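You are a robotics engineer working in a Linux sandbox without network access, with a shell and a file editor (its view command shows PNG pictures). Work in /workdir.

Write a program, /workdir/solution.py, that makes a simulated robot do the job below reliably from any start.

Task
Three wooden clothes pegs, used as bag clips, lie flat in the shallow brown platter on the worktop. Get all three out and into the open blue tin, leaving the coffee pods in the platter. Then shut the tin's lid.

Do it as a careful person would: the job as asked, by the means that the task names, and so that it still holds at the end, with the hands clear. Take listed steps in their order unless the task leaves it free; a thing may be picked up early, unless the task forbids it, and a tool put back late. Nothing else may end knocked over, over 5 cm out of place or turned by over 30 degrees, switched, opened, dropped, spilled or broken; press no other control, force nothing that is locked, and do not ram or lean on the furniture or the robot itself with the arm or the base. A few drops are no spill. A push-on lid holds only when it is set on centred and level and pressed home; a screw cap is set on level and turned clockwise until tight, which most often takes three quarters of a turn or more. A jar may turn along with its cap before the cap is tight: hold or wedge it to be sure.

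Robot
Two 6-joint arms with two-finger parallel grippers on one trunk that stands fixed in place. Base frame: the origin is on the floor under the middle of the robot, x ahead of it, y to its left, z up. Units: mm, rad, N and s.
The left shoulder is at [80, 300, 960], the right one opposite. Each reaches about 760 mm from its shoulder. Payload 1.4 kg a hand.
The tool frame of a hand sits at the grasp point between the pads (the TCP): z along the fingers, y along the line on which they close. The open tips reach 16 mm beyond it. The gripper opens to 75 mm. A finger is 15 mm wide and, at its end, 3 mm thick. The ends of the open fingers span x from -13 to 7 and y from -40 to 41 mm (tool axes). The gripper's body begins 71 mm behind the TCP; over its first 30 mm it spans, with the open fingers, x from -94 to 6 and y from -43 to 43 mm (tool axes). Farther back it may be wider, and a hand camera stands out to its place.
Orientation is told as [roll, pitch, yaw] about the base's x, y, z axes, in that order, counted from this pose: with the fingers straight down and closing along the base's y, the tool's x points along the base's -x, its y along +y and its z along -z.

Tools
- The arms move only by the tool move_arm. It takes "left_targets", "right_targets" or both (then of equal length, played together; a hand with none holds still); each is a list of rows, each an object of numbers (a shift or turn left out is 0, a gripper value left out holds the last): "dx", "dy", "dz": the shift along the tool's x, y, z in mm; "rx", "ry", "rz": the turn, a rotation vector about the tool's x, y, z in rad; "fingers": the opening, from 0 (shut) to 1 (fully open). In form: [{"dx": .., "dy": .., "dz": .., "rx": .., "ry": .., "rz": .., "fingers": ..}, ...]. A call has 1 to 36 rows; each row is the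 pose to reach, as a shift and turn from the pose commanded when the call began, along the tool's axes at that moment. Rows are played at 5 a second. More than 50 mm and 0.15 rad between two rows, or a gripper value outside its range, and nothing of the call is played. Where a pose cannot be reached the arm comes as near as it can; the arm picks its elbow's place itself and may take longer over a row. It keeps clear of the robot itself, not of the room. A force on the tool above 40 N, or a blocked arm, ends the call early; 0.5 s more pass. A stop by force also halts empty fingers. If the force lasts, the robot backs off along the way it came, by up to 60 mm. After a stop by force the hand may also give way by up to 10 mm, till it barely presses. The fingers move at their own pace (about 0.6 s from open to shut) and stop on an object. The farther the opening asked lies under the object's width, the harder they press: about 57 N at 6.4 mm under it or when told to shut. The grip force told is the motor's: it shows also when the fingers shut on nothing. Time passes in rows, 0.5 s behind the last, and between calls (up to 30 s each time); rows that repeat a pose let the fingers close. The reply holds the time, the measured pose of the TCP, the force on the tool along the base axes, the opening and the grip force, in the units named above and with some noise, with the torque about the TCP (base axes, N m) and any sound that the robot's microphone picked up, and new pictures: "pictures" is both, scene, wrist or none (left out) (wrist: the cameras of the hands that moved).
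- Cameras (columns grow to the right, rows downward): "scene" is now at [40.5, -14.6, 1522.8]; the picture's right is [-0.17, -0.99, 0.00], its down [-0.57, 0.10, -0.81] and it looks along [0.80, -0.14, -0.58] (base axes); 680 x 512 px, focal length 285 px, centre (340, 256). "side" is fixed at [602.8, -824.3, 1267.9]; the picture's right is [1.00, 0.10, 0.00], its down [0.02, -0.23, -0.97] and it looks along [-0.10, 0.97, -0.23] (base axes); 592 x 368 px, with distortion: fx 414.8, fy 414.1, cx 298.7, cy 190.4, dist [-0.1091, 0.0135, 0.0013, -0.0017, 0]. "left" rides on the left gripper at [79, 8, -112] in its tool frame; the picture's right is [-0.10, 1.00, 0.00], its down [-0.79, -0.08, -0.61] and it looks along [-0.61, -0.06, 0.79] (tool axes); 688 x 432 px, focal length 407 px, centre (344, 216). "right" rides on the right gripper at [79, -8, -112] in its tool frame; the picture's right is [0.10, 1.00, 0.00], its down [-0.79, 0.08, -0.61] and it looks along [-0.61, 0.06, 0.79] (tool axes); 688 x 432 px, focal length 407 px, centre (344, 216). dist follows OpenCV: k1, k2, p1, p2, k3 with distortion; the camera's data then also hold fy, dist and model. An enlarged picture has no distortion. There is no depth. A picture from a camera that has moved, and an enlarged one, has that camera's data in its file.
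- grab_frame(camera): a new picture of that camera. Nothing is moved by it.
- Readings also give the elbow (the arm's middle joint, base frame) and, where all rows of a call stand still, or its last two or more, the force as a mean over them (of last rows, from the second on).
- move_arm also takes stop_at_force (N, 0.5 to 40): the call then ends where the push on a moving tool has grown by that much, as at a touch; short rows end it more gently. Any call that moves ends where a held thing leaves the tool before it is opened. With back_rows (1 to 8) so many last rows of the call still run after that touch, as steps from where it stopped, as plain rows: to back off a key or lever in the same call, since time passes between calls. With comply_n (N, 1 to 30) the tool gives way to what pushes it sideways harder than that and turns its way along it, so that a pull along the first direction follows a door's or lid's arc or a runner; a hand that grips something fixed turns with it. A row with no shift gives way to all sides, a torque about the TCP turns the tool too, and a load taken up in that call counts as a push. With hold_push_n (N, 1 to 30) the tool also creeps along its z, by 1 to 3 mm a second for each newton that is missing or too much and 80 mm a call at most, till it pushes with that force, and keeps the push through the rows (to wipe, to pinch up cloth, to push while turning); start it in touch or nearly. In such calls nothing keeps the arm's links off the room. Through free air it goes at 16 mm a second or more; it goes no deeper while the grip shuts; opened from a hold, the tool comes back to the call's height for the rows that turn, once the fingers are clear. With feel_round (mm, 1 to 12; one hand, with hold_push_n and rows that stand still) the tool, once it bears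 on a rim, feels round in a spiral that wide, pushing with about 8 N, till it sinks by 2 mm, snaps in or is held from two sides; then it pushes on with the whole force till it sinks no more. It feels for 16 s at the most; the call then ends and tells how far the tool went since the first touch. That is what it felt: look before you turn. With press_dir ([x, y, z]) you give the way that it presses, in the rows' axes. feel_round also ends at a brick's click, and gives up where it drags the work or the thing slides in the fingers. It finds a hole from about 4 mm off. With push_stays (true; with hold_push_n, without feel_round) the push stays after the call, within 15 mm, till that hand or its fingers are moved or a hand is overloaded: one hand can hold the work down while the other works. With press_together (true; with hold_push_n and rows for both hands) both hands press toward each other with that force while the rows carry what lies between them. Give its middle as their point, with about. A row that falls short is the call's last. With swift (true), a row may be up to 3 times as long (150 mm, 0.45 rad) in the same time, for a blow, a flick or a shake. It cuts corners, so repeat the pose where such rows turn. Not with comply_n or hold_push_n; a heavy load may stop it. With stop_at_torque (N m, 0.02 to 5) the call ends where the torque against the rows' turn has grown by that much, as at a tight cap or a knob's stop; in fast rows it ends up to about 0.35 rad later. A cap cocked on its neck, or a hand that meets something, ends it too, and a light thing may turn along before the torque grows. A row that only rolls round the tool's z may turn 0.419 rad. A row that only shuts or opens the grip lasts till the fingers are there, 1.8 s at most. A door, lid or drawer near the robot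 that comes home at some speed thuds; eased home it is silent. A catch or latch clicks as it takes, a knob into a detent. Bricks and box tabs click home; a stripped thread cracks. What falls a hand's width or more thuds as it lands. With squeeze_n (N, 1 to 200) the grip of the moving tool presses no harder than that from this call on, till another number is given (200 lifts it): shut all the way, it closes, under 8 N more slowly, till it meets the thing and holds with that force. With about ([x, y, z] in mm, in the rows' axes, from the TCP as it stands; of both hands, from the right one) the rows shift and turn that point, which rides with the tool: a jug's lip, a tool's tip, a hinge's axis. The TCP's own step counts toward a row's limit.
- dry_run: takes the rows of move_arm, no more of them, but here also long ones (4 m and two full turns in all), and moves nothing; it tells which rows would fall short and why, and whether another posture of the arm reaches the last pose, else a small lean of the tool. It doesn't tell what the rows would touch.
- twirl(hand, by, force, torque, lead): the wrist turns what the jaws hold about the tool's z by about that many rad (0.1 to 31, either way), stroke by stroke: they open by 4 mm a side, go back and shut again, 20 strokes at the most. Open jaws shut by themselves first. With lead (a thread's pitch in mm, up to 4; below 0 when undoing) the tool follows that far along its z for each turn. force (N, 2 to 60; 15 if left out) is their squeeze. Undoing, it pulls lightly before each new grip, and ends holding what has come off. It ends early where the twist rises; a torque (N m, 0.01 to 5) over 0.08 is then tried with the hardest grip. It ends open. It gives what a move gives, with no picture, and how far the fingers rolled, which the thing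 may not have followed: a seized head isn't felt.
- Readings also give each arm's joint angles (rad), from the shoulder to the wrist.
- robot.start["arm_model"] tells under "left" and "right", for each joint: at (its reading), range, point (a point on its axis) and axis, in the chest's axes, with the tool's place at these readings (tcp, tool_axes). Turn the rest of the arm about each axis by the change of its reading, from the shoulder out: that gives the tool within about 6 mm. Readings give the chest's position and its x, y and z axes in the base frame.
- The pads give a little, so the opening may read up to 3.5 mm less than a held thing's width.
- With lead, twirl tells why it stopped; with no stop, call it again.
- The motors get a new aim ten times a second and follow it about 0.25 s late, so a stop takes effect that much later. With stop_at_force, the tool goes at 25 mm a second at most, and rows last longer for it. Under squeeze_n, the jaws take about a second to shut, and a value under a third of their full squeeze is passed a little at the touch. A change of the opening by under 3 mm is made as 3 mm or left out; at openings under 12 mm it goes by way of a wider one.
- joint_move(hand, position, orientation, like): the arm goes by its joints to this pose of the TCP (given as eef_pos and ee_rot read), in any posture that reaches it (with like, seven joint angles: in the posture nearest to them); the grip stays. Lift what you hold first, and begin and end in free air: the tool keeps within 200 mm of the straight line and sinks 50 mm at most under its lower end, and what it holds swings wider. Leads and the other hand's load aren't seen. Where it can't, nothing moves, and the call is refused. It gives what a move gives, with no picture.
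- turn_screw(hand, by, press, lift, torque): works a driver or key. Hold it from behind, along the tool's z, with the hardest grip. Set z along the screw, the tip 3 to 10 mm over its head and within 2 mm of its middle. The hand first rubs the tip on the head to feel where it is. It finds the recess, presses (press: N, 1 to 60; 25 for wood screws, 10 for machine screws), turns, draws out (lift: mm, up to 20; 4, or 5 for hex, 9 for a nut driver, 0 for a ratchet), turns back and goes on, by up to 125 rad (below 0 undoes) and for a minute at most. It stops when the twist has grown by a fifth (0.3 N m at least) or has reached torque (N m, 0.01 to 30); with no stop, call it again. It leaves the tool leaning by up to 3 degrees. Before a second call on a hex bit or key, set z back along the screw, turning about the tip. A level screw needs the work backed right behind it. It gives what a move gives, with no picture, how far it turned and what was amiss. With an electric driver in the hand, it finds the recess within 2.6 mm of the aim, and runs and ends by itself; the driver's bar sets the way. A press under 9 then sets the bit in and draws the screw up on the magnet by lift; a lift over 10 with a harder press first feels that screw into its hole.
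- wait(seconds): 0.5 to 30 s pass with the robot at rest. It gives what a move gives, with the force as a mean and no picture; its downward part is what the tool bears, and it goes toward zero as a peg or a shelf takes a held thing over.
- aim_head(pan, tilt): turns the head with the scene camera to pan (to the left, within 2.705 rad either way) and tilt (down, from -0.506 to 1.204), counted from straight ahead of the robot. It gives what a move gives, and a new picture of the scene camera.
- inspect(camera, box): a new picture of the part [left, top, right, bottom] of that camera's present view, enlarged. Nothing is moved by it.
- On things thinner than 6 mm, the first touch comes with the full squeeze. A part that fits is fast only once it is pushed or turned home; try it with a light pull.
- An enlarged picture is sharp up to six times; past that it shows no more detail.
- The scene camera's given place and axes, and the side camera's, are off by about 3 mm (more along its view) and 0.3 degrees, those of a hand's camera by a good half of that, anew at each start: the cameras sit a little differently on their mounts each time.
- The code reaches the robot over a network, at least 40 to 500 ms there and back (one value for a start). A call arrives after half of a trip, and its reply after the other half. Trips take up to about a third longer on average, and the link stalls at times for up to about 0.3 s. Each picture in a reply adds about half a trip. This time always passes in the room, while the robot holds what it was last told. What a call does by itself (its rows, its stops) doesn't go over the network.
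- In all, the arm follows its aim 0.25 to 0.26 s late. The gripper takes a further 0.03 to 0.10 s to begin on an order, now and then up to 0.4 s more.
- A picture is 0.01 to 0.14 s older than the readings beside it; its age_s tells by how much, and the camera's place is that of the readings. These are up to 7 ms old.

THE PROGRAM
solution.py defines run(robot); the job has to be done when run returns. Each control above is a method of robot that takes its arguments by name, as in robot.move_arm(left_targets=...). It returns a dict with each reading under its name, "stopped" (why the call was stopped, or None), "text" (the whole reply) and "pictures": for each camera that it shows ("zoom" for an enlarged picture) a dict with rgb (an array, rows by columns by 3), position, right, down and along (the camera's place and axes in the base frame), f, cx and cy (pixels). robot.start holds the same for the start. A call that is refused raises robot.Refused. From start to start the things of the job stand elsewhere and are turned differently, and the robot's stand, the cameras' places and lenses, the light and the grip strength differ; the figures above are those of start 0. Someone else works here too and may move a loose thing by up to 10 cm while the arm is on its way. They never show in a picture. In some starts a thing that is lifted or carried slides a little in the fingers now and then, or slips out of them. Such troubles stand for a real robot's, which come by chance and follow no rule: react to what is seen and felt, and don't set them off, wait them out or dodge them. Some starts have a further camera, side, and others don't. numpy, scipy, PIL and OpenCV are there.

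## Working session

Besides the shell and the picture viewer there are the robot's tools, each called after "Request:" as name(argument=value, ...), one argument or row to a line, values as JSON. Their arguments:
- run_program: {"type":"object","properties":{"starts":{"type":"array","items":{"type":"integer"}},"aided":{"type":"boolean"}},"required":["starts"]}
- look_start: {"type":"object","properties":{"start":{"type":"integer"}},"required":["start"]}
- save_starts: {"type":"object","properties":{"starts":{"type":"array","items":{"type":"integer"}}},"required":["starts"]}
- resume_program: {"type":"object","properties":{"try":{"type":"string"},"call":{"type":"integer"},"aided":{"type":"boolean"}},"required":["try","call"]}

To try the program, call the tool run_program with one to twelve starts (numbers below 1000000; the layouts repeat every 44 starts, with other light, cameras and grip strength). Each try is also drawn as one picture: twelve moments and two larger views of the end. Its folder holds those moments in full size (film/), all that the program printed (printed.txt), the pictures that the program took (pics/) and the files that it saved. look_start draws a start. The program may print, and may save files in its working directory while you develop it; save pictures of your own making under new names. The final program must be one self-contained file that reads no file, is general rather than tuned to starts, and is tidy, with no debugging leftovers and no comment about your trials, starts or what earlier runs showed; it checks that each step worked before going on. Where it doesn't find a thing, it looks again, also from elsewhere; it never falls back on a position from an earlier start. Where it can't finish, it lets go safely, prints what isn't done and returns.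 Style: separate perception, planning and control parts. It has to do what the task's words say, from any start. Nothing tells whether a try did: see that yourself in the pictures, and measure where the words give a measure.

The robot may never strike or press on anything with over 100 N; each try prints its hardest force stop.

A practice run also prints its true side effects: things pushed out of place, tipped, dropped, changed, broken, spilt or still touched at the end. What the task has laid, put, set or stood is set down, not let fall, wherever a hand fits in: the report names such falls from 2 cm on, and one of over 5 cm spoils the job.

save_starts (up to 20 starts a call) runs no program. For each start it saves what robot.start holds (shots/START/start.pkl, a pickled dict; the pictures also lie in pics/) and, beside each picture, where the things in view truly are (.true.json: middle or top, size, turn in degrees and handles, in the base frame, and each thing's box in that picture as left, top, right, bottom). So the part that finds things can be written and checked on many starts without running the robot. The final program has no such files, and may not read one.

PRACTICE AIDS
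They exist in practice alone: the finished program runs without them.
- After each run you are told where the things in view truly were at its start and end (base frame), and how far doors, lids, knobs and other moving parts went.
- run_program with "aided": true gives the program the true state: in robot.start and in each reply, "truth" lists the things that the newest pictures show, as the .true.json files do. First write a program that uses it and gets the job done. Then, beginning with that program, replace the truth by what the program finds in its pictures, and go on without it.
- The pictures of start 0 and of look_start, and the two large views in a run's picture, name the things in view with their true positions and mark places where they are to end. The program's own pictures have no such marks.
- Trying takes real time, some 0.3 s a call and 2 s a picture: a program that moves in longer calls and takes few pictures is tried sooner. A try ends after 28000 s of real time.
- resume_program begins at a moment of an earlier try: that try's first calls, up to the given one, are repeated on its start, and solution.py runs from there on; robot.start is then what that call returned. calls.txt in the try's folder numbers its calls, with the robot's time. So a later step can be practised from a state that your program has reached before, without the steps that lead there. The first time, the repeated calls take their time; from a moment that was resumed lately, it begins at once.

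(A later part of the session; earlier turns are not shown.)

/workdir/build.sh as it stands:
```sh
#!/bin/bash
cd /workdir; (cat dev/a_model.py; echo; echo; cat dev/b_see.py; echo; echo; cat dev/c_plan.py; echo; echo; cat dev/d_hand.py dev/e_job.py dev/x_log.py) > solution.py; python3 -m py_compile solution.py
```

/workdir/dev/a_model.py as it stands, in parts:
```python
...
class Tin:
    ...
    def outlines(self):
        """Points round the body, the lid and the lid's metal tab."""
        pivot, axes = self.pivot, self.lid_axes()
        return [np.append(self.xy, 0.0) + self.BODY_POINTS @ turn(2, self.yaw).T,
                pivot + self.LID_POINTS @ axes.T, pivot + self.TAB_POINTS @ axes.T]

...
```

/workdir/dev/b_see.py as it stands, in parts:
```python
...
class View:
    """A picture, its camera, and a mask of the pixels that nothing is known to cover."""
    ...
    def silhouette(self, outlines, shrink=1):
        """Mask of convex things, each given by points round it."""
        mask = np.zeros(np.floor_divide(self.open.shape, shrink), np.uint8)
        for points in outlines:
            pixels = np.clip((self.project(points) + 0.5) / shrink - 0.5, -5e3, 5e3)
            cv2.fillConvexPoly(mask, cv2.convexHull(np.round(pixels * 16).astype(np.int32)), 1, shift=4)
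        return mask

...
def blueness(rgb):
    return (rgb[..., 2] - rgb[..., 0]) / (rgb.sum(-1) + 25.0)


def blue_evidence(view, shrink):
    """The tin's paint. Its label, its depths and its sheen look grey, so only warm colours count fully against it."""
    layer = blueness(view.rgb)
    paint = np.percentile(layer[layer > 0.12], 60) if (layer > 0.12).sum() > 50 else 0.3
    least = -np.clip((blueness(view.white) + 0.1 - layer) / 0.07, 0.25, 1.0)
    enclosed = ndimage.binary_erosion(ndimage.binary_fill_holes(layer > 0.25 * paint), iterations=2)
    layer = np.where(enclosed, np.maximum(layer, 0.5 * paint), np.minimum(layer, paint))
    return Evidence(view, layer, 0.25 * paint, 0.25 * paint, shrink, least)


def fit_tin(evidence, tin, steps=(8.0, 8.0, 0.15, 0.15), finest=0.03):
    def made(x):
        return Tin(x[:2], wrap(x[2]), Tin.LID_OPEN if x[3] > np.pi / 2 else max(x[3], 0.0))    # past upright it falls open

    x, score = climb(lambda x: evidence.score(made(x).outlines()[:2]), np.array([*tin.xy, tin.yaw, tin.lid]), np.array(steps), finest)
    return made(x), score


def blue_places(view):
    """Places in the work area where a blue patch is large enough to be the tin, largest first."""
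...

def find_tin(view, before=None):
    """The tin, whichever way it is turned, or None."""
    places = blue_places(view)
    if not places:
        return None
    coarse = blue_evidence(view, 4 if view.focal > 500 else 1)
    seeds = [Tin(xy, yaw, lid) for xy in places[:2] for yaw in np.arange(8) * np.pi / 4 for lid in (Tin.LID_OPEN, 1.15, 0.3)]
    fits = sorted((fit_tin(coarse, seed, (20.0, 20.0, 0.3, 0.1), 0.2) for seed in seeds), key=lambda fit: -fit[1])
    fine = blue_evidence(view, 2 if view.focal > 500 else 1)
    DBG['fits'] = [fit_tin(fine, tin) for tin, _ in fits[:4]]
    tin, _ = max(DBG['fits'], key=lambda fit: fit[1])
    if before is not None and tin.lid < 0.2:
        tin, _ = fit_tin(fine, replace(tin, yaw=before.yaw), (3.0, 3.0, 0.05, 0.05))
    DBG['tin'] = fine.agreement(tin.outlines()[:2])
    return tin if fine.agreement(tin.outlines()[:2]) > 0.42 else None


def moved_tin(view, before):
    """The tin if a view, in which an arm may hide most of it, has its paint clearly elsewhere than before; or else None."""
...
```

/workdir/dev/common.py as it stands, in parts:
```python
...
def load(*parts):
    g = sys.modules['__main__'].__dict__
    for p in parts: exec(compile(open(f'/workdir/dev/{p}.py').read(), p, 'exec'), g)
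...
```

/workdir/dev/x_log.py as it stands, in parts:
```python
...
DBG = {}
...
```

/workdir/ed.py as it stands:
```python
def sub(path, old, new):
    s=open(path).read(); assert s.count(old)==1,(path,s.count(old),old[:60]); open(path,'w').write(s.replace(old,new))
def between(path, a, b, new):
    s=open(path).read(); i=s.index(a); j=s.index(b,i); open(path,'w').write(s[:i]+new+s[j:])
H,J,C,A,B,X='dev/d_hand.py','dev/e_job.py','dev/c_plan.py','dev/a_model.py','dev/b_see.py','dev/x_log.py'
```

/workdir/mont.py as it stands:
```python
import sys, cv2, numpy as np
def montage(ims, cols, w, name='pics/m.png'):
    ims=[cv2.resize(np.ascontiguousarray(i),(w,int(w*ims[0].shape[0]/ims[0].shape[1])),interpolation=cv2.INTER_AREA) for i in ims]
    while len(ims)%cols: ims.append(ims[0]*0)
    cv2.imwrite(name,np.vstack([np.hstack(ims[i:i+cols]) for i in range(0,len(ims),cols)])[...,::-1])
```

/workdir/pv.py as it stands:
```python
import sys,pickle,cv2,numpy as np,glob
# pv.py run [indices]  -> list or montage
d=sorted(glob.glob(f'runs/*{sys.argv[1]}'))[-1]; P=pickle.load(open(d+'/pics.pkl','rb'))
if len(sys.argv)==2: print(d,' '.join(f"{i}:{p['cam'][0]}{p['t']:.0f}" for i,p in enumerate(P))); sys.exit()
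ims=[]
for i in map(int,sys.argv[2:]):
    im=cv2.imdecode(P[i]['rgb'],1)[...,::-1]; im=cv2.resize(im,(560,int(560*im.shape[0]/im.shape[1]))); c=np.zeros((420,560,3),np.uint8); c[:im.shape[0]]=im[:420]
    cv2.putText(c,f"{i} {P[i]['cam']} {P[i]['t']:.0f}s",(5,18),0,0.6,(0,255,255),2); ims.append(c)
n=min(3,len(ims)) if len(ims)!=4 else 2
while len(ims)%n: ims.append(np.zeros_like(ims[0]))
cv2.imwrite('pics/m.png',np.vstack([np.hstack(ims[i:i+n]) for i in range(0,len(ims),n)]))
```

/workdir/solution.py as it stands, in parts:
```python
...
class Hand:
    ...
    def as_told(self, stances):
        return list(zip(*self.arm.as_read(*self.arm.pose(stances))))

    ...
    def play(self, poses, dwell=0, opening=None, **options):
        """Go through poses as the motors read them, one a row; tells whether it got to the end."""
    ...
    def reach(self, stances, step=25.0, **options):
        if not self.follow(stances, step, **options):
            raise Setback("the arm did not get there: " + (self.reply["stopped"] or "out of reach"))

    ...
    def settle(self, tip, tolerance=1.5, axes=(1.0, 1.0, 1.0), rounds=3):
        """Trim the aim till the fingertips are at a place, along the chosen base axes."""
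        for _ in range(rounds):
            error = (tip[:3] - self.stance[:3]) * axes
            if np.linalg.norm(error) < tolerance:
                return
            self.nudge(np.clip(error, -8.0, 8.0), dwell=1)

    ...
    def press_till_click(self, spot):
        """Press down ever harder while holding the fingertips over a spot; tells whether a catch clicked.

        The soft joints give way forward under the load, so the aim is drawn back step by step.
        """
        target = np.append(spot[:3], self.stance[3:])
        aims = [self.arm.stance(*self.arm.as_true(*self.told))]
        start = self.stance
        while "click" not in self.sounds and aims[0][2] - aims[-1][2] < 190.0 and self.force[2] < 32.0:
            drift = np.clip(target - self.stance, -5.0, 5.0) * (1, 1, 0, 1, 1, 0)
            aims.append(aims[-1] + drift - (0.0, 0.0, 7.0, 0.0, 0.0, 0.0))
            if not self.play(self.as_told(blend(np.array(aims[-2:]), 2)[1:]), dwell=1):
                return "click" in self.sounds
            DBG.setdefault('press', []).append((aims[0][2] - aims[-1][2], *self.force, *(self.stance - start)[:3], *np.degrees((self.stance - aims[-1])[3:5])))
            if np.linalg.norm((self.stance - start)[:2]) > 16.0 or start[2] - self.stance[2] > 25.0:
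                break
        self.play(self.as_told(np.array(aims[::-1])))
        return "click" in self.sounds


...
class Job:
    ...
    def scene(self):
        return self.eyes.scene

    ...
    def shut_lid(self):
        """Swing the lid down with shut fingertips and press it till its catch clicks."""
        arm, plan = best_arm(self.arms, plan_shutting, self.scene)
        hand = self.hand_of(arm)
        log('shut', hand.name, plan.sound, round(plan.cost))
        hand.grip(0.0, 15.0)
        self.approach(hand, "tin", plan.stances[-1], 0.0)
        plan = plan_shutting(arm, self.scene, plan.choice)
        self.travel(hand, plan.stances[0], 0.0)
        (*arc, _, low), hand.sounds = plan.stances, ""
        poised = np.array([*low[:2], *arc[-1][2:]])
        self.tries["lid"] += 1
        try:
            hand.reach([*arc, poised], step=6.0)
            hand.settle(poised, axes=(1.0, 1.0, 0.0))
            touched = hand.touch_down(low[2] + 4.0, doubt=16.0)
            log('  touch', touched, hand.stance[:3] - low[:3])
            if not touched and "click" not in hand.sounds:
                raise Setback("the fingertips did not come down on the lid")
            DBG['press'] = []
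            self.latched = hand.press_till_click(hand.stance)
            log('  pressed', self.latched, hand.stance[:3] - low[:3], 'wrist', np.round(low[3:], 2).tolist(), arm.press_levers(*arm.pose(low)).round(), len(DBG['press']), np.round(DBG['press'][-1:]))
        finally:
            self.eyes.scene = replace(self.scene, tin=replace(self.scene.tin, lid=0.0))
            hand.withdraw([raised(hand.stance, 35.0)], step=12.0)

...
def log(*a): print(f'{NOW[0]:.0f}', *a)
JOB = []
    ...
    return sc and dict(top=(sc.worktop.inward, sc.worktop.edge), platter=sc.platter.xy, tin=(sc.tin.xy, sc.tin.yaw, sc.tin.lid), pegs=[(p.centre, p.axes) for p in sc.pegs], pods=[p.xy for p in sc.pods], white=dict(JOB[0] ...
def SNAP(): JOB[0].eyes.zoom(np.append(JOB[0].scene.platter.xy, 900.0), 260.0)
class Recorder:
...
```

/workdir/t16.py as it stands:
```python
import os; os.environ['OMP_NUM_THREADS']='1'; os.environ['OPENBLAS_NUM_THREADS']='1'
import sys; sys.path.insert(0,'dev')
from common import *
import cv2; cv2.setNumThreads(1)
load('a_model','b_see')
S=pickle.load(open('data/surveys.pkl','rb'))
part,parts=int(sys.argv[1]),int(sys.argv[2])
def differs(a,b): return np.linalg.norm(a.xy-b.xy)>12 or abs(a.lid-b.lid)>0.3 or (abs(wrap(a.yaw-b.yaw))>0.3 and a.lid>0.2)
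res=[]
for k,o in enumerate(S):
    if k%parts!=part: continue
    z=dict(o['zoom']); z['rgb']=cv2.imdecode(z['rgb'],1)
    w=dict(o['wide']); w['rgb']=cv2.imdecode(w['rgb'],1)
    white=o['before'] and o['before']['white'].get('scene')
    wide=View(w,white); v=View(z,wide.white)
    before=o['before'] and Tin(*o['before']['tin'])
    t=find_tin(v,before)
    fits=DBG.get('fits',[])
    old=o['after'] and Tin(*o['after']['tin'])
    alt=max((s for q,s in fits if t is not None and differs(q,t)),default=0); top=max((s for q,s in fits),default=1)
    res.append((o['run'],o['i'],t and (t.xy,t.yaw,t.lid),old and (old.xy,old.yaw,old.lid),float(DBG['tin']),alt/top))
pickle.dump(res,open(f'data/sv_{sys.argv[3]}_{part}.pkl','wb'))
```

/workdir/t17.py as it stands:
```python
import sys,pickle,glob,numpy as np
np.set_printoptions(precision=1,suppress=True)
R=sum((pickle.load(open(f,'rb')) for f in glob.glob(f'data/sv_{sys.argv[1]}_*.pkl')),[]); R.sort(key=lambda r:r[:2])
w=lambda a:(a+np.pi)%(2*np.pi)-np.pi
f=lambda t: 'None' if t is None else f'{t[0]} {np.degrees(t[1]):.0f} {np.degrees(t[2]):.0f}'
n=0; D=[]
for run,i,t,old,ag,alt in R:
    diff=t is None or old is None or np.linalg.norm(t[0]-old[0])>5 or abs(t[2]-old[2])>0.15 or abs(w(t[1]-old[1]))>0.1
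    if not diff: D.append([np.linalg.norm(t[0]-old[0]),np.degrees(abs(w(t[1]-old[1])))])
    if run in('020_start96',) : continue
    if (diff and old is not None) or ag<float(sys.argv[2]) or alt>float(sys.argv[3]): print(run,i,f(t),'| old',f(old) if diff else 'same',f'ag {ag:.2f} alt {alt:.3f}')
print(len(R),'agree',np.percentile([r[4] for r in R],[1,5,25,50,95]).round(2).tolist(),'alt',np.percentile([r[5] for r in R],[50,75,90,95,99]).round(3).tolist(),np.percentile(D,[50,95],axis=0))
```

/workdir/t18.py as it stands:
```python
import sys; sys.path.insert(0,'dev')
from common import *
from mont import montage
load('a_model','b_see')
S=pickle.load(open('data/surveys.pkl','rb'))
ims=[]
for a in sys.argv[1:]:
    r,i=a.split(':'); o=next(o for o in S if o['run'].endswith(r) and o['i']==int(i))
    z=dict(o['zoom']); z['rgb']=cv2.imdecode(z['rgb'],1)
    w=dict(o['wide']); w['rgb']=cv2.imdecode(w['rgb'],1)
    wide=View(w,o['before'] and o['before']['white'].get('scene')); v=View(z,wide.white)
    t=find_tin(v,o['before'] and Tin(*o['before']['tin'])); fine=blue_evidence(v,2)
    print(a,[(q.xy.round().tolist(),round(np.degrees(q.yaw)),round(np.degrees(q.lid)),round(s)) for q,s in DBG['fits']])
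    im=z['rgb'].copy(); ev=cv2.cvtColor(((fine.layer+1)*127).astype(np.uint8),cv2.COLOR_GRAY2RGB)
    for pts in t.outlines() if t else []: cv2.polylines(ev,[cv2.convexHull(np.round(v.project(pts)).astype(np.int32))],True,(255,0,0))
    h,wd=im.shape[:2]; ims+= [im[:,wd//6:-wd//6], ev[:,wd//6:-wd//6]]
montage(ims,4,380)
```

View /workdir/pics/m.png

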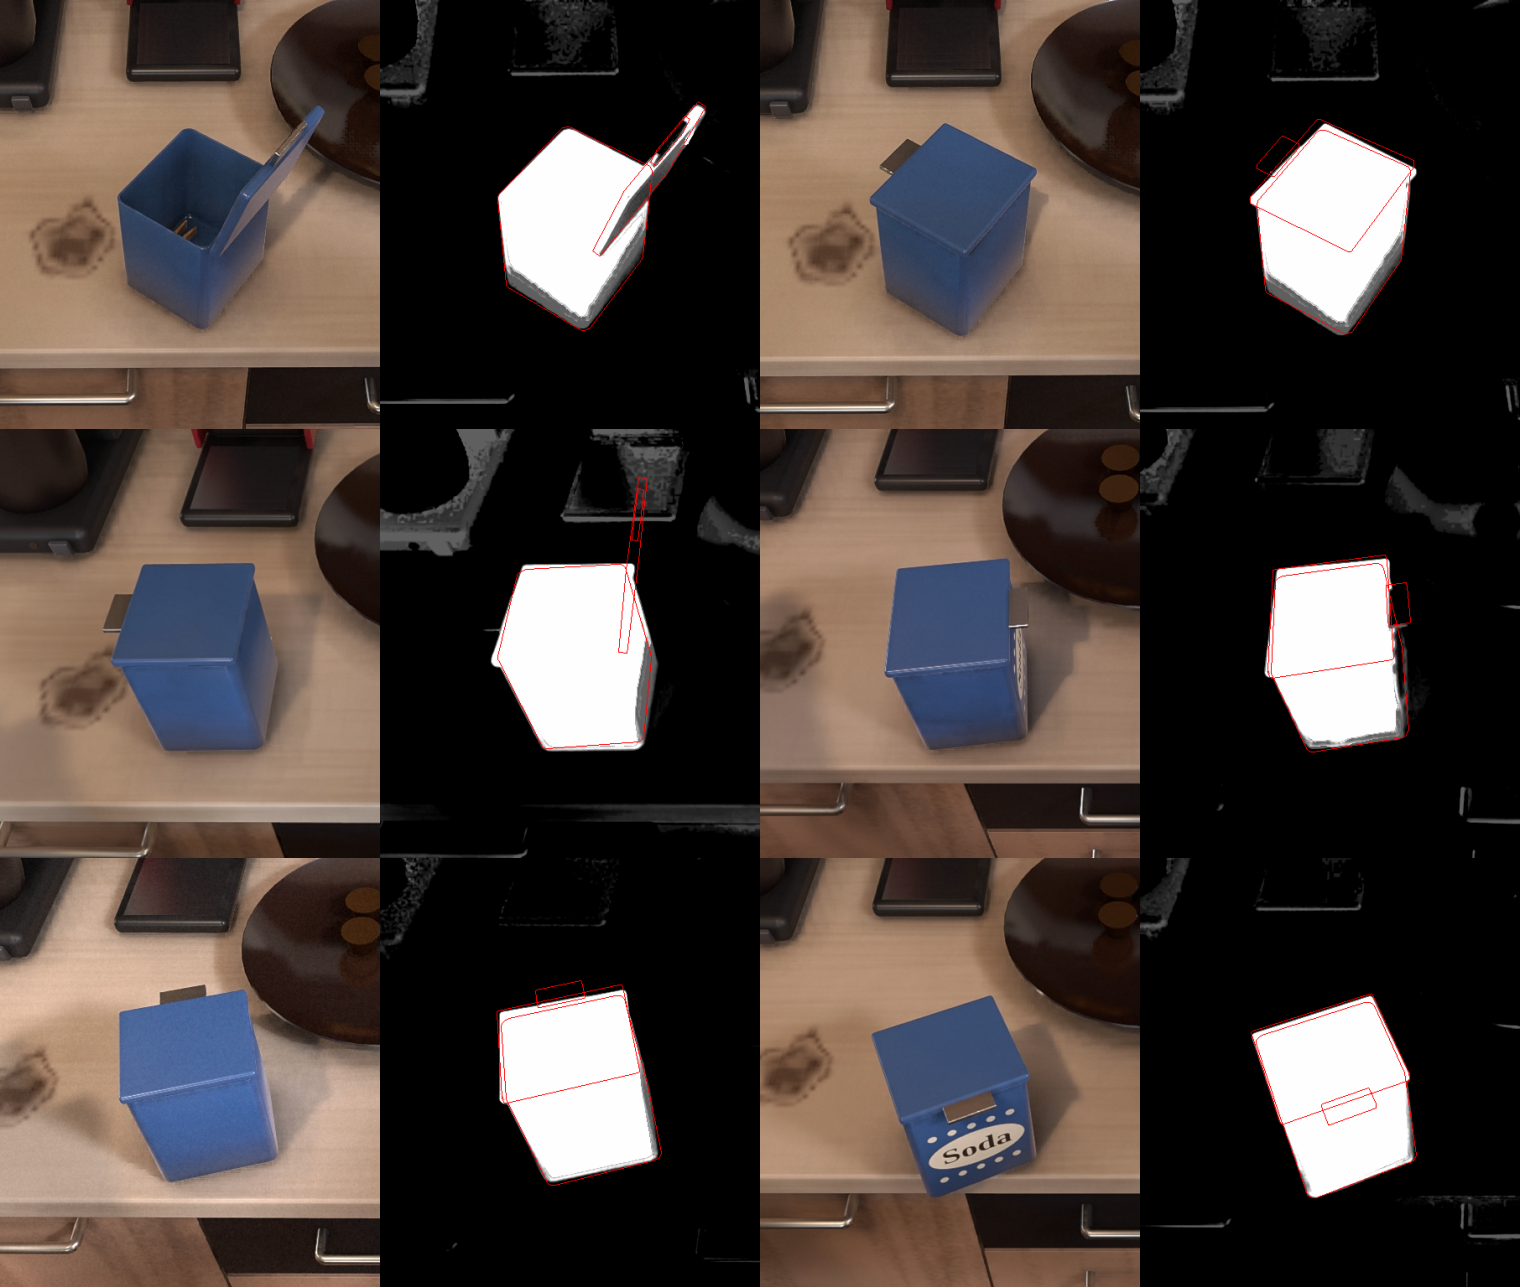

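```bash
cd /workdir && python3 - <<'E'
from ed import *
sub(B,"""    least = -np.clip((blueness(view.white) + 0.1 - layer) / 0.07, 0.25, 1.0)
""","""    warmth = np.clip((blueness(view.white) + 0.1 - layer) / 0.07, 0.25, 1.0)
    least = -np.where(ndimage.binary_fill_holes(warmth < 0.7), 0.25, warmth)
""")
between(B,"def find_tin(view","    DBG['tin'] =",'''def find_tin(view, before=None):
    """The tin, whichever way it is turned, or None. Where open and shut look alike, the lid is as it was."""
    places = blue_places(view)
    if not places:
        return None

    def merit(fit):
        return fit[1] * (1.05 if abs(fit[0].lid - (before.lid if before else Tin.LID_OPEN)) < 0.2 else 1.0)

    coarse, fine = (blue_evidence(view, shrink if view.focal > 500 else 1) for shrink in (4, 2))
    seeds = [Tin(xy, yaw, lid) for xy in places[:2] for yaw in np.arange(8) * np.pi / 4 for lid in (Tin.LID_OPEN, 1.15, 0.3)]
    fits = sorted((fit_tin(coarse, seed, (20.0, 20.0, 0.3, 0.1), 0.2) for seed in seeds), key=merit)
    DBG['coarse'] = [(f[0], merit(f)) for f in fits]
    seeds = [tin for tin, _ in fits[-4:]] + ([before] if before else [])
    tin, _ = max((fit_tin(fine, seed) for seed in seeds), key=merit)
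    if before is not None and tin.lid < 0.2:
        tin, _ = fit_tin(fine, replace(tin, yaw=before.yaw), (3.0, 3.0, 0.05, 0.05))
''')
E
sed -i "s/fits=DBG.get('fits',\[\])/fits=DBG.get('coarse',[])/; s/    if k%parts!=part: continue/    if k%parts!=part or o['run']=='021_start104' and o['i']>60: continue/" t16.py; sed -i "s/DBG\['fits'\]/DBG['coarse'][::-1][:6]/" t18.py
(python3 t16.py 0 2 a & python3 t16.py 1 2 a; wait); python3 t17.py a 0.58 0.93 | cut -c1-130 | tail -70
```

```text
014_start71 33 [ 640.  -144.4] -45 0 | old same ag 0.83 alt 0.939
014_start83 0 [529.  155.3] 156 105 | old same ag 0.74 alt 0.940
014_start83 10 [530.2 156. ] 156 105 | old same ag 0.72 alt 0.940
014_start83 32 [530.2 152.4] 149 105 | old same ag 0.72 alt 0.932
019_start39 53 [525.1 236.4] 147 105 | old same ag 0.57 alt 0.928
019_start66 141 [605.1  43.4] -171 89 | old [605.8  42.9] -169 9 ag 0.92 alt 0.975
019_start66 144 [605.8  43. ] -169 9 | old same ag 0.74 alt 0.976
019_start66 147 [605.4  43.2] -171 8 | old same ag 0.75 alt 0.978
019_start66 150 [605.6  43. ] -171 9 | old same ag 0.74 alt 0.972
019_start66 159 [586.7  23.9] -174 24 | old same ag 0.88 alt 0.934
019_start66 170 [590.1  22.2] -173 0 | old None ag 0.82 alt 0.935
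020_start88 23 [545.9 -65.2] -0 105 | old same ag 0.84 alt 0.933
020_start88 63 [541.1 -65.3] -0 105 | old same ag 0.83 alt 0.931
020_start91 0 [459.2 142. ] 41 105 | old same ag 0.77 alt 0.942
020_start91 40 [459.3 142.1] 41 105 | old same ag 0.73 alt 0.987
020_start91 66 [460.8 138.2] 42 105 | old same ag 0.74 alt 0.992
020_start91 74 [461.3 137.7] 43 105 | old same ag 0.73 alt 0.949
020_start91 110 [488.7 147.3] 45 105 | old same ag 0.74 alt 0.963
020_start91 133 [490.1 147.9] 44 105 | old same ag 0.74 alt 0.937
020_start91 160 [499.  140.1] 40 105 | old same ag 0.75 alt 0.970
020_start91 194 [502.3 137.9] 40 105 | old same ag 0.75 alt 0.937
020_start91 206 [502.2 138. ] 40 105 | old same ag 0.74 alt 0.943
020_start97 114 [459.7  87.3] 94 0 | old None ag 0.49 alt 0.901
021_start100 112 [488.9 150.2] 97 0 | old None ag 0.51 alt 0.905
021_start104 26 None | old [ 603.8 -138. ] 126 105 ag 0.35 alt 0.000
021_start104 28 None | old [ 603.8 -138. ] 126 105 ag 0.82 alt 0.000
021_start104 32 None | old [ 603.8 -138. ] 126 105 ag 0.37 alt 0.000
021_start104 34 None | old [ 603.8 -138. ] 126 105 ag 0.82 alt 0.000
021_start104 38 None | old [ 603.8 -138. ] 126 105 ag 0.38 alt 0.000
021_start104 40 None | old [ 603.8 -138. ] 126 105 ag 0.82 alt 0.000
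021_start104 44 None | old [ 603.8 -138. ] 126 105 ag 0.35 alt 0.000
021_start104 46 None | old [ 603.8 -138. ] 126 105 ag 0.82 alt 0.000
021_start104 50 None | old [ 603.8 -138. ] 126 105 ag 0.37 alt 0.000
021_start104 52 None | old [ 603.8 -138. ] 126 105 ag 0.82 alt 0.000
021_start104 56 None | old [ 603.8 -138. ] 126 105 ag 0.34 alt 0.000
021_start104 58 None | old [ 603.8 -138. ] 126 105 ag 0.32 alt 0.000
021_start106 87 [451.2 208. ] -163 0 | old None ag 0.70 alt 0.940
021_start111 93 [487.7 203.8] -146 0 | old None ag 0.82 alt 0.936
021_start96 122 [589.4  21.9] 165 0 | old same ag 0.85 alt 0.931
023_start115 47 [ 582.3 -153. ] -37 105 | old same ag 0.81 alt 0.931
023_start116 61 [461.5  -6.7] -126 105 | old same ag 0.54 alt 0.890
023_start116 75 [463.7  -5.1] -124 0 | old None ag 0.53 alt 0.920
029_start120 94 [442.2 172.8] 14 1 | old None ag 0.91 alt 0.937
029_start122 25 [392.9 147.8] -3 105 | old [434.3 153.8] -4 74 ag 0.68 alt 0.963
029_start122 33 [404.8 151.6] -8 90 | old [434.2 153.8] -4 74 ag 0.55 alt 0.993
029_start122 47 [404.9 151.7] -8 90 | old [434.5 153.5] -4 73 ag 0.55 alt 1.000
029_start122 74 [404.8 150.7] -7 90 | old [434.4 153.3] -3 73 ag 0.56 alt 0.991
029_start122 84 [392.5 147.4] -3 105 | old [433.6 153.7] -3 73 ag 0.66 alt 1.000
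029_start122 97 [391.9 147.2] -2 105 | old [433.5 153.4] -3 73 ag 0.67 alt 1.000
029_start122 131 [405.1 151.2] -6 90 | old [433.7 153.4] -3 73 ag 0.56 alt 1.000
029_start122 150 None | old [434.6 153.8] -3 73 ag 0.40 alt 0.000
029_start122 196 None | old [435.  152.8] -2 73 ag 0.42 alt 0.000
029_start122 243 [406.  151.3] -6 90 | old [436.2 153.8] -2 73 ag 0.57 alt 1.000
029_start122 288 [426.1 149.5] -0 78 | old [435.5 152.8] -1 73 ag 0.44 alt 0.996
029_start122 299 None | old [436.8 152.9] -2 72 ag 0.41 alt 0.000
029_start122 310 None | old [435.4 152.5] -1 73 ag 0.42 alt 0.000
029_start122 318 [406.  150.7] -5 90 | old [435.9 153.7] -2 73 ag 0.57 alt 1.000
029_start122 340 [425.  150.2] -1 79 | old [435.4 153. ] -2 73 ag 0.43 alt 0.981
029_start122 365 None | old [435.6 153. ] -2 73 ag 0.42 alt 0.000
029_start122 370 [426.9 151. ] -0 78 | old [435.6 153.1] -2 73 ag 0.42 alt 0.997
029_start122 381 [392.9 145.8] -1 105 | old [435.5 152.2] -1 73 ag 0.68 alt 1.000
029_start122 391 [426.5 150.7] -0 78 | old [435.5 153. ] -2 73 ag 0.43 alt 0.991
029_start123 82 [421.8 126.9] 25 0 | old None ag 0.88 alt 0.950
029_start125 23 [484.7 202. ] 24 105 | old same ag 0.89 alt 0.932
029_start125 46 [485.5 202.6] 24 105 | old same ag 0.89 alt 0.936
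029_start125 68 [485.3 202.6] 24 105 | old same ag 0.89 alt 0.931
029_start125 83 [488.5 202.5] 23 1 | old None ag 0.85 alt 0.949
029_start126 52 [494.8 159.2] 39 105 | old same ag 0.81 alt 0.934
384 agree [0.37, 0.54, 0.72, 0.79, 0.91] alt [0.876, 0.912, 0.937, 0.975, 1.0] [[0.2 0.1]
 [1.3 1. ]]
```

```bash
cd /workdir && python3 t18.py 029_start122:25 020_start91:66 020_start97:114 021_start100:112 019_start39:53 019_start66:141 | cut -c1-250
```

```text
029_start122:25 [([394.0, 148.0], -4, 105, 36256), ([394.0, 150.0], -4, 105, 36235), ([393.0, 147.0], -3, 105, 36206), ([393.0, 150.0], -5, 105, 36180), ([393.0, 147.0], -2, 105, 36143), ([405.0, 152.0], -8, 89, 34908)]
020_start91:66 [([463.0, 138.0], 44, 105, 36257), ([462.0, 138.0], 43, 105, 36078), ([462.0, 138.0], 44, 105, 36061), ([475.0, 145.0], 47, 86, 35979), ([460.0, 138.0], 42, 105, 35908), ([459.0, 139.0], 40, 105, 35907)]
020_start97:114 [([461.0, 86.0], 93, 0, 26034), ([460.0, 88.0], 95, 0, 25909), ([461.0, 86.0], -85, 0, 25658), ([459.0, 85.0], -88, 0, 25576), ([460.0, 85.0], -84, 0, 25457), ([463.0, 90.0], -86, 89, 23459)]
021_start100:112 [([488.0, 149.0], -80, 0, 26054), ([490.0, 149.0], -81, 0, 26017), ([488.0, 148.0], -168, 0, 25018), ([491.0, 152.0], 103, 7, 24972), ([492.0, 153.0], -82, 87, 23579), ([489.0, 149.0], 12, 13, 23522)]
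019_start39:53 [([524.0, 236.0], 147, 105, 26666), ([525.0, 236.0], 146, 105, 26656), ([526.0, 238.0], 145, 105, 26503), ([525.0, 237.0], -37, 0, 24750), ([522.0, 236.0], 141, 0, 24594), ([525.0, 229.0], -165, 105, 24556)]
019_start66:141 [([605.0, 43.0], -170, 89, 35302), ([606.0, 42.0], -172, 7, 34433), ([607.0, 42.0], -171, 6, 34284), ([625.0, 42.0], -175, 105, 34157), ([624.0, 46.0], -171, 105, 34119), ([623.0, 37.0], -180, 105, 33731)]
```

View /workdir/pics/m.png

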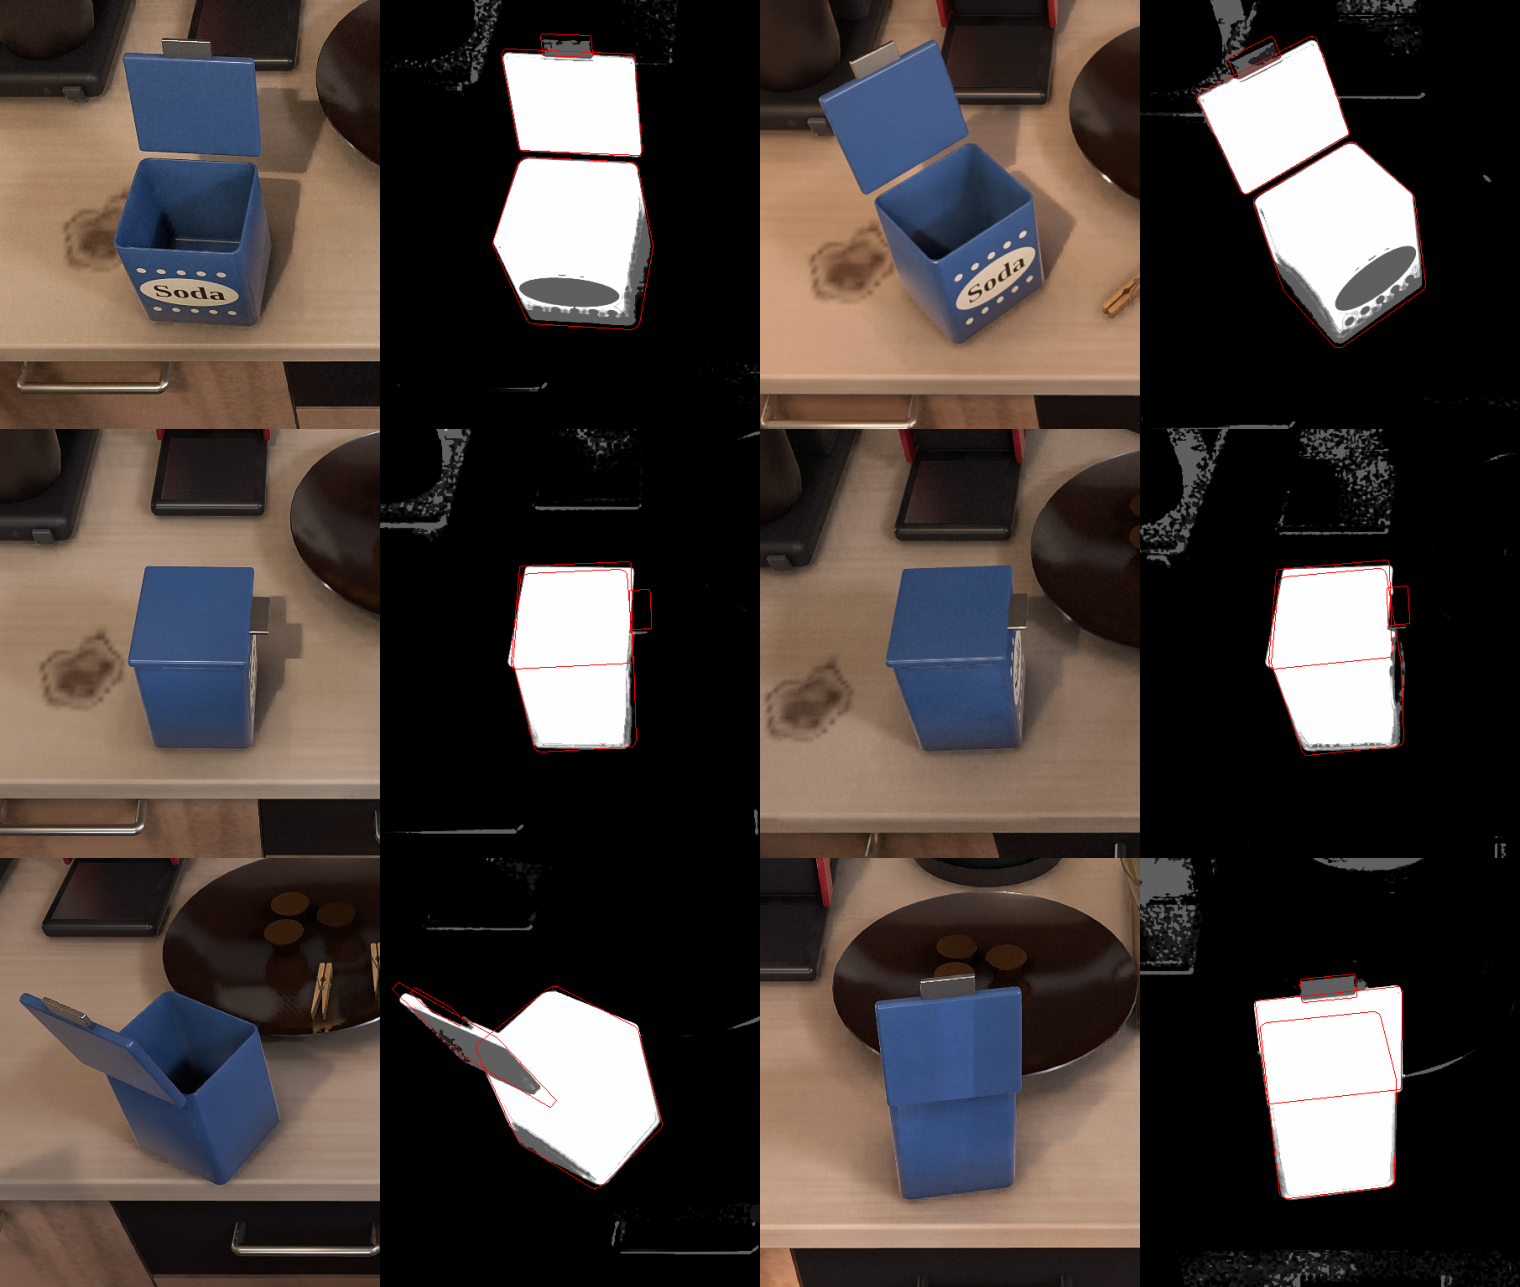

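```bash
cd /workdir && cat > t19.py <<'E'
import sys; sys.path.insert(0,'dev')
from common import *
from mont import montage
load('a_model','b_see')
S=pickle.load(open('data/surveys.pkl','rb'))
R={(r[0],r[1]):r for r in sum((pickle.load(open(f,'rb')) for f in glob.glob('data/sv_a_*.pkl')),[])}
be=np.arange(-0.06,0.3,0.02); le=np.array([0,.1,.15,.2,.25,.3,.35,.4,.5,.6,.8,1.0,2])
Hin=np.zeros((len(be)-1,len(le)-1)); Hout=Hin.copy(); n=0; paints=[]
for o in S:
    r=R.get((o['run'],o['i']))
    if not r or r[2] is None or r[4]<0.5 or '122' in o['run'] and o['i']>25: continue
    z=dict(o['zoom']); z['rgb']=cv2.imdecode(z['rgb'],1)
    white=(o['after'] or o['before'])['white'].get('scene'); v=View(z,white)
    t=Tin(*r[2]); m=v.silhouette(t.outlines()[:2]); tab=cv2.dilate(v.silhouette(t.outlines()),np.ones((13,13)))
    inner=cv2.erode(m,np.ones((9,9)))>0; outer=(cv2.dilate(m,np.ones((61,61)))>0)&(tab==0)
    b=blueness(v.rgb)-blueness(v.white); l=v.rgb.sum(-1)/v.white.sum()
    L=blueness(v.rgb); paints.append([np.percentile(L[L>0.12],60),blueness(v.white)])
    Hin+=np.histogram2d(b[inner],l[inner],(be,le))[0]; Hout+=np.histogram2d(b[outer],l[outer],(be,le))[0]; n+=1
print(n,np.percentile(paints,[0,5,50,95,100],axis=0)); print('      ',' '.join(f'{x:9.2f}' for x in le[:-1]))
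for i in range(len(be)-1): print(f'{be[i]:5.2f} ',' '.join(f'{Hin[i,j]/n:4.0f}/{Hout[i,j]/n:<4.0f}' for j in range(len(le)-1)))
E
python3 t19.py
```

```text
Traceback (most recent call last):
  File "/workdir/t19.py", line 13, in <module>
    white=(o['after'] or o['before'])['white'].get('scene'); v=View(z,white)
          ~~~~~~~~~~~~~~~~~~~~~~~~~~~^^^^^^^^^
TypeError: 'NoneType' object is not subscriptable
```

```bash
cd /workdir && sed -i "s/    if not r or r\[2\] is None/    if not (o['after'] or o['before']) or not r or r[2] is None/" t19.py && python3 t19.py
```

```text
324 [[ 0.18 -0.16]
 [ 0.19 -0.15]
 [ 0.22 -0.1 ]
 [ 0.26 -0.07]
 [ 0.29 -0.03]]
            0.00      0.10      0.15      0.20      0.25      0.30      0.35      0.40      0.50      0.60      0.80      1.00
-0.06     1/43      1/93      3/113    11/112    10/38      7/20      3/28      4/133     8/249     2/1396    0/1710    0/0   
-0.04     1/48      1/107     1/140     8/130     6/71      8/44      7/35     15/138     7/270     5/1405    0/4685    0/618 
-0.02     1/71      1/105     1/104     1/121     9/80     20/109     9/76     18/193    23/328    10/1998    5/2792    0/547 
 0.00     1/58      1/159     1/128     1/121     7/101     8/110     5/100    19/195    24/262    34/954    28/1072    9/364 
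 0.02     1/34      1/144     1/152     0/85      2/69      4/94      5/97     15/108    14/112    31/131    47/311   369/135 
 0.04     2/27      1/126     1/123     0/63      1/36      3/31      4/42      9/29     17/10     30/11     24/37    449/31  
 0.06     3/20      1/40      1/27      0/15      1/14      2/13      4/8      13/8      42/3      49/2      20/1     231/2   
 0.08     5/8       1/9       1/2       1/2       1/2       2/4       5/4      24/5      59/2      75/1      25/1      65/1   
 0.10     8/3       1/2       1/1       1/0       1/0       2/0       7/0      56/1      93/1      87/0      24/0      30/0   
 0.12    11/1       1/0       1/0       1/0       1/0       3/0       9/0      99/0      95/1      97/0      21/0      11/0   
 0.14    13/0       3/0       1/0       2/0       3/0       5/0      11/0     112/0      98/0      99/0      14/0       3/0   
 0.16    15/0       5/0       3/0       3/0       5/0       9/0      16/0     138/0     126/0      93/0       9/0       2/0   
 0.18    20/0       6/0       6/0       6/0       9/0      16/0      26/0     180/0     186/0     123/0      12/0       1/0   
 0.20    24/0       7/0      10/0      14/0      13/0      28/0      56/0     238/0     243/0     171/0      20/0       2/0   
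 0.22    27/0      12/0      17/0      31/0      27/0      26/0      87/0     260/0     305/0     218/0      27/0       2/0   
 0.24    32/0      20/0      29/0      60/0      69/0      38/0     159/0     338/0     410/0     296/0      24/0       1/0   
 0.26    40/0      23/0      39/0     100/0     135/0     120/0     240/0     607/0     753/0     517/0      23/0       0/0   
```

```bash
cd /workdir && python3 - <<'E'
from ed import *
between(B,"def blue_evidence(view, shrink):","    enclosed =",'''def blue_evidence(view, shrink, sheen=-0.25):
    """The tin's paint. Its label, its depths and its sheen look grey, so only warm colours count fully against it.

    sheen is what light greys count for; they speak for the tin only while no arm is near it.
    """
    layer = blueness(view.rgb)
    paint = np.percentile(layer[layer > 0.12], 60) if (layer > 0.12).sum() > 50 else 0.3
    warmth = np.clip((blueness(view.white) + 0.1 - layer) / 0.07, 0.25, 1.0)
    light = view.rgb.sum(-1) > 0.3 * view.white.sum()
    least = np.where(ndimage.binary_fill_holes(warmth < 0.5), np.where(light, sheen, -0.25), -warmth)
''')
sub(B,"(blue_evidence(view, shrink if view.focal > 500 else 1) for","(blue_evidence(view, shrink if view.focal > 500 else 1, sheen=0.4) for")
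E
sed -i "s/fine=blue_evidence(v,2)/fine=blue_evidence(v,2,0.4)/" t18.py
sed -i "s/    t=find_tin(v,before)/    if o['run']=='029_start122' and before: before=Tin(np.array([394.,148]),-0.05,Tin.LID_OPEN)\n    t=find_tin(v,before)/; s/o\['i'\]>60/o['i']>25/" t16.py
(python3 t16.py 0 2 a & python3 t16.py 1 2 a; wait); python3 t17.py a 0.66 0.94 | cut -c1-130 | tail -70
```

```text
012_start30 30 [427.6  31.6] -92 0 | old None ag 0.91 alt 0.951
013_start0 31 [551.4 -68.3] 1 0 | old None ag 0.87 alt 1.000
013_start13 33 [633.6  87.7] -44 2 | old None ag 0.96 alt 0.948
013_start13 38 [636.1  84. ] -40 0 | old None ag 0.95 alt 0.958
013_start8 42 [593.9  20. ] -13 0 | old None ag 0.95 alt 0.975
014_start83 14 [535.1 237.1] 150 105 | old same ag 0.65 alt 0.931
014_start83 21 [534.9 237.1] 150 105 | old same ag 0.64 alt 0.934
014_start83 28 [534.8 237.8] 150 105 | old same ag 0.65 alt 0.926
019_start39 53 [525.4 236.6] 148 105 | old same ag 0.61 alt 0.927
019_start66 141 [605.1  43.2] -171 89 | old [605.8  42.9] -169 9 ag 0.89 alt 0.979
019_start66 144 [605.1  43.1] -170 10 | old same ag 0.73 alt 0.981
019_start66 147 [605.2  43.2] -171 9 | old same ag 0.73 alt 0.979
019_start66 150 [605.3  43.1] -171 9 | old same ag 0.73 alt 0.968
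019_start66 170 [590.   22.1] -173 0 | old None ag 0.83 alt 0.943
020_start103 131 [454.4 191.5] 104 0 | old None ag 0.64 alt 0.899
020_start91 40 [459.3 141.9] 41 105 | old same ag 0.76 alt 0.978
020_start91 66 [460.5 138.1] 43 105 | old same ag 0.78 alt 0.981
020_start91 110 [489.1 146.5] 45 105 | old same ag 0.78 alt 0.980
020_start97 114 [460.3  87.2] 93 0 | old None ag 0.51 alt 0.905
020_start98 113 [483.7 263.1] 110 0 | old None ag 0.65 alt 0.889
021_start100 112 [489.1 150.1] 97 0 | old None ag 0.54 alt 0.914
021_start105 64 [540.2 114.8] 113 0 | old None ag 0.64 alt 0.895
021_start108 95 [434.2 106.4] -64 0 | old None ag 0.65 alt 0.905
021_start111 93 [487.  203.6] -146 0 | old None ag 0.85 alt 0.956
029_start122 25 [392.4 147.7] -4 105 | old [434.3 153.8] -4 74 ag 0.71 alt 0.952
029_start122 33 [392.2 147.7] -4 105 | old [434.2 153.8] -4 74 ag 0.71 alt 0.946
029_start122 47 [392.3 147.4] -4 105 | old [434.5 153.5] -4 73 ag 0.71 alt 0.942
029_start122 74 [391.5 146.6] -3 105 | old [434.4 153.3] -3 73 ag 0.71 alt 0.945
029_start122 84 [391.6 147. ] -3 105 | old [433.6 153.7] -3 73 ag 0.70 alt 0.946
029_start122 97 [391.7 147.4] -3 105 | old [433.5 153.4] -3 73 ag 0.70 alt 0.942
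029_start122 131 [392.  148.2] -4 105 | old [433.7 153.4] -3 73 ag 0.69 alt 0.943
029_start122 150 [391.8 146.4] -3 105 | old [434.6 153.8] -3 73 ag 0.71 alt 0.945
029_start122 196 [392.9 146.4] -1 105 | old [435.  152.8] -2 73 ag 0.70 alt 0.939
029_start122 243 [392.8 146. ] -1 105 | old [436.2 153.8] -2 73 ag 0.70 alt 0.942
029_start122 288 [392.6 146. ] -1 105 | old [435.5 152.8] -1 73 ag 0.71 alt 0.939
029_start122 299 [392.8 146. ] -1 105 | old [436.8 152.9] -2 72 ag 0.70 alt 0.943
029_start122 310 [392.8 146. ] -1 105 | old [435.4 152.5] -1 73 ag 0.70 alt 0.940
029_start122 318 [392.2 146.7] -2 105 | old [435.9 153.7] -2 73 ag 0.70 alt 0.948
029_start122 340 [392.8 145.9] -1 105 | old [435.4 153. ] -2 73 ag 0.70 alt 0.943
029_start122 365 [392.9 146.2] -1 105 | old [435.6 153. ] -2 73 ag 0.71 alt 0.938
029_start122 370 [392.8 146. ] -1 105 | old [435.6 153.1] -2 73 ag 0.71 alt 0.938
029_start122 381 [392.5 146.1] -1 105 | old [435.5 152.2] -1 73 ag 0.71 alt 0.943
029_start122 391 [392.8 146.2] -1 105 | old [435.5 153. ] -2 73 ag 0.71 alt 0.933
029_start123 82 [422.5 126.8] 25 0 | old None ag 0.89 alt 0.946
029_start125 83 [488.1 202.5] 23 0 | old None ag 0.86 alt 0.942
372 agree [0.64, 0.69, 0.76, 0.81, 0.92] alt [0.863, 0.904, 0.936, 0.945, 0.979] [[0.3 0.2]
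 [1.4 1.4]]
```

```bash
cd /workdir && ./build.sh && python3 - <<'E'
from ed import *
S='solution.py'
sub(S,"""            hand.reach([*arc, poised], step=6.0)
            hand.settle(poised, axes=(1.0, 1.0, 0.0))
""","""            for st in [*arc, poised]:
                hand.reach([st], step=6.0); log('  arc', hand.stance - st, hand.force); SNAP()
            hand.settle(poised, axes=(1.0, 1.0, 0.0)); SNAP()
""")
sub(S,"""            DBG['press'] = []
""","""            DBG['press'] = []; SNAP()
""")
sub(S,"""        self.play(self.as_told(np.array(aims[::-1])))
""","""        SNAP()
        self.play(self.as_told(np.array(aims[::-1])))
""")
sub(S,"""                return "click" in self.sounds
""","""                SNAP()
                return "click" in self.sounds
""")
sub(S,"""            if np.linalg.norm((self.stance - start)[:2]) > 16.0""","""            log('  p', np.round(DBG['press'][-1])); SNAP()
            if np.linalg.norm((self.stance - start)[:2]) > 16.0""")
sub(S,"np.append(JOB[0].scene.platter.xy, 900.0), 260.0","np.append(JOB[0].scene.tin.xy, 1000.0), 150.0")
E
```

```text
(no output)
```

Request:
run_program(
  starts=[123],
  aided=true,
)

```text
start 123: the program ran to its end; ended at 322 s after 353 calls; force stops 0; side effects: none; picture: runs/030_start123/film.png
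truly, at the start (base frame, mm): clothes peg middle [605.0, -5.0, 891.0], turned 0.0 degrees; soda tin middle [435.0, 154.0, 937.0], turned -90.0 degrees; clothes peg middle [602.0, -45.0, 891.0], turned 0.0 degrees; clothes peg middle [634.0, -98.0, 891.0], turned 8.0 degrees; soda tin lid middle [496.0, 153.0, 1040.0], turned to 105.0 degrees (shut 0.0, open 105.0); coffee maker switch middle [646.0, 360.0, 898.0], turned to -10.0 degrees (shut -10.0, open 10.0); baking cupboard door middle [425.0, 312.0, 494.0], turned to 0.0 degrees (shut 0.0, open 105.0); sink left door middle [425.0, -378.0, 494.0], turned to 0.0 degrees (shut 0.0, open 105.0); cutlery drawer middle [600.0, -38.0, 728.0], slid to 0.0 (shut 0.0, open 368.0); coffee jug middle [701.0, 412.0, 1010.0], turned 150.0 degrees; platter middle [660.0, -30.0, 899.0], turned 0.0 degrees
truly, at the end (base frame, mm): clothes peg middle [469.0, 147.0, 890.0], turned 88.0 degrees; soda tin middle [435.0, 153.0, 937.0], turned -91.0 degrees; clothes peg middle [442.0, 151.0, 889.0], turned 73.0 degrees; clothes peg middle [458.0, 151.0, 896.0], turned -96.0 degrees; soda tin lid middle [433.0, 153.0, 1000.0], turned to -0.0 degrees (shut 0.0, open 105.0); coffee maker switch middle [646.0, 360.0, 898.0], turned to -10.0 degrees (shut -10.0, open 10.0)
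truly, parts that move: soda tin lid turns from 0 (shut) to 105 (open) degrees: 105 at the start, -0 to 105 on the way, -0 at the end; coffee maker switch turns from -10 (shut) to 10 (open) degrees: -10 at the start, -10 to -10 on the way, -10 at the end; baking cupboard door turns from 0 (shut) to 105 (open) degrees: 0 at the start, 0 to 0 on the way, 0 at the end; sink left door turns from 0 (shut) to 105 (open) degrees: 0 at the start, 0 to 0 on the way, 0 at the end; cutlery drawer slides from 0 (shut) to 368 (open) mm: 0 at the start, 0 to 0 on the way, 0 at the end; pod machine lid turns from 0 (shut) to 100 (open) degrees: -0 at the start, -0 to -0 on the way, -0 at the end; kettle lid turns from 0 (shut) to 82 (open) degrees: -0 at the start, -0 to -0 on the way, -0 at the end; pod coffee machine cup key slides from 0 (shut) to 3 (open) mm: -0 at the start, -0 to -0 on the way, -0 at the end
```

```bash
cd /workdir && tail -32 runs/030_start123/log.txt | cut -c1-170; python3 pv.py 030_start123 | tr ' ' '\n' | tail -24 | tr '\n' ' '
```

```text
215   grip 11.6
220    tracked 5 [ 2  3 12] [1 3 9] [-1. -3. 13.]
220   viewpoint True 1 [-3.4 22.3 13.9  0.1  0.   0. ]
230   sight tin [ 4. -2.  6.] [-1.9 -0.2  1.5] 0.94 [45402, 45397]
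230   release True 63 drop 31
246    tracked 15 [2 1 3] [2 1 3] [ 0. -0. -2.]
246   deep [ 1.9 -0.7  3.2] 11.4
248   opened 19.5
255    tracked 7 [1 2 4] [1 1 3] [ 0. -1.  4.]
260    tracked 6 [1 1 2] [1 1 2] [-0. -0.  6.]
267 scene [441.6 155. ] 0 105 [665.7 -28.5] [] 4 stowed 3
267 shut left True 40
272   viewpoint True 2 [-15.2  23.1  34.3   0.1  -0.    0. ]
277   sight tin [4. 0. 6.] [-2.3 -0.5  1.3] 0.93 [57205, 57205]
288   arc [-0.6  2.9  1.5  0.   0.   0. ] [-2.   0.7  0.1]
289   arc [ 2.2  2.7 -4.9 -0.   0.  -0. ] [ 7.2 -0.1  4.6]
291   arc [ 4.9  1.2 -3.4  0.   0.   0. ] [-1.1 -0.1 -2.5]
292   arc [ 2.3  0.6 -3.2 -0.   0.   0. ] [-4.6 -0.3 -5.5]
294   arc [ 1.8  0.2 -3.4 -0.   0.  -0. ] [ 6.1 -0.1  3.7]
296   arc [ 2.9  0.3 -2.5  0.  -0.   0. ] [6.1 0.4 3. ]
297   arc [ 1.1  0.5 -2.5  0.  -0.  -0. ] [-1.8  1.4 -2.1]
298   arc [ 1.5  0.8  1.   0.  -0.   0. ] [1.4 1.  0.5]
300   arc [ 1.3  0.5 -2.5 -0.  -0.  -0. ] [ 3.5 -0.3  1.9]
305   touch True [-0.4  0.5  5.6]
306   p [ 7.  2.  1.  6. -0. -0. -1.  1. -0.]
308   p [14.  0.  1.  7.  0.  0. -1.  2.  0.]
309   p [21. -0.  1. 10.  0. -0. -2.  3.  0.]
310   p [28. -4.  3. 10.  0. -0. -4.  4. -0.]
312   pressed True [-1.3  0.8  2.9] wrist [0.38, -0.39, 0.59] [50. 49.  4.] 4 [[28. -4.  3. 10.  0. -0. -4.  4. -0.]]
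315    tracked 3 [1 1 1] [1 1 1] [ 1. -1.  0.]
321 scene [442.2 154.7] 0 0 [665.6 -28.6] [] 4 stowed 3
The pegs are in the tin and its lid is shut.
89:z284 90:z286 91:z287 92:z288 93:z289 94:z291 95:z292 96:z294 97:z296 98:z297 99:z298 100:z300 101:z300 102:z305 103:z306 104:z308 105:z309 106:z310 107:z310 108:z316 109:z317 110:s321 111:z321 112:z321 
```

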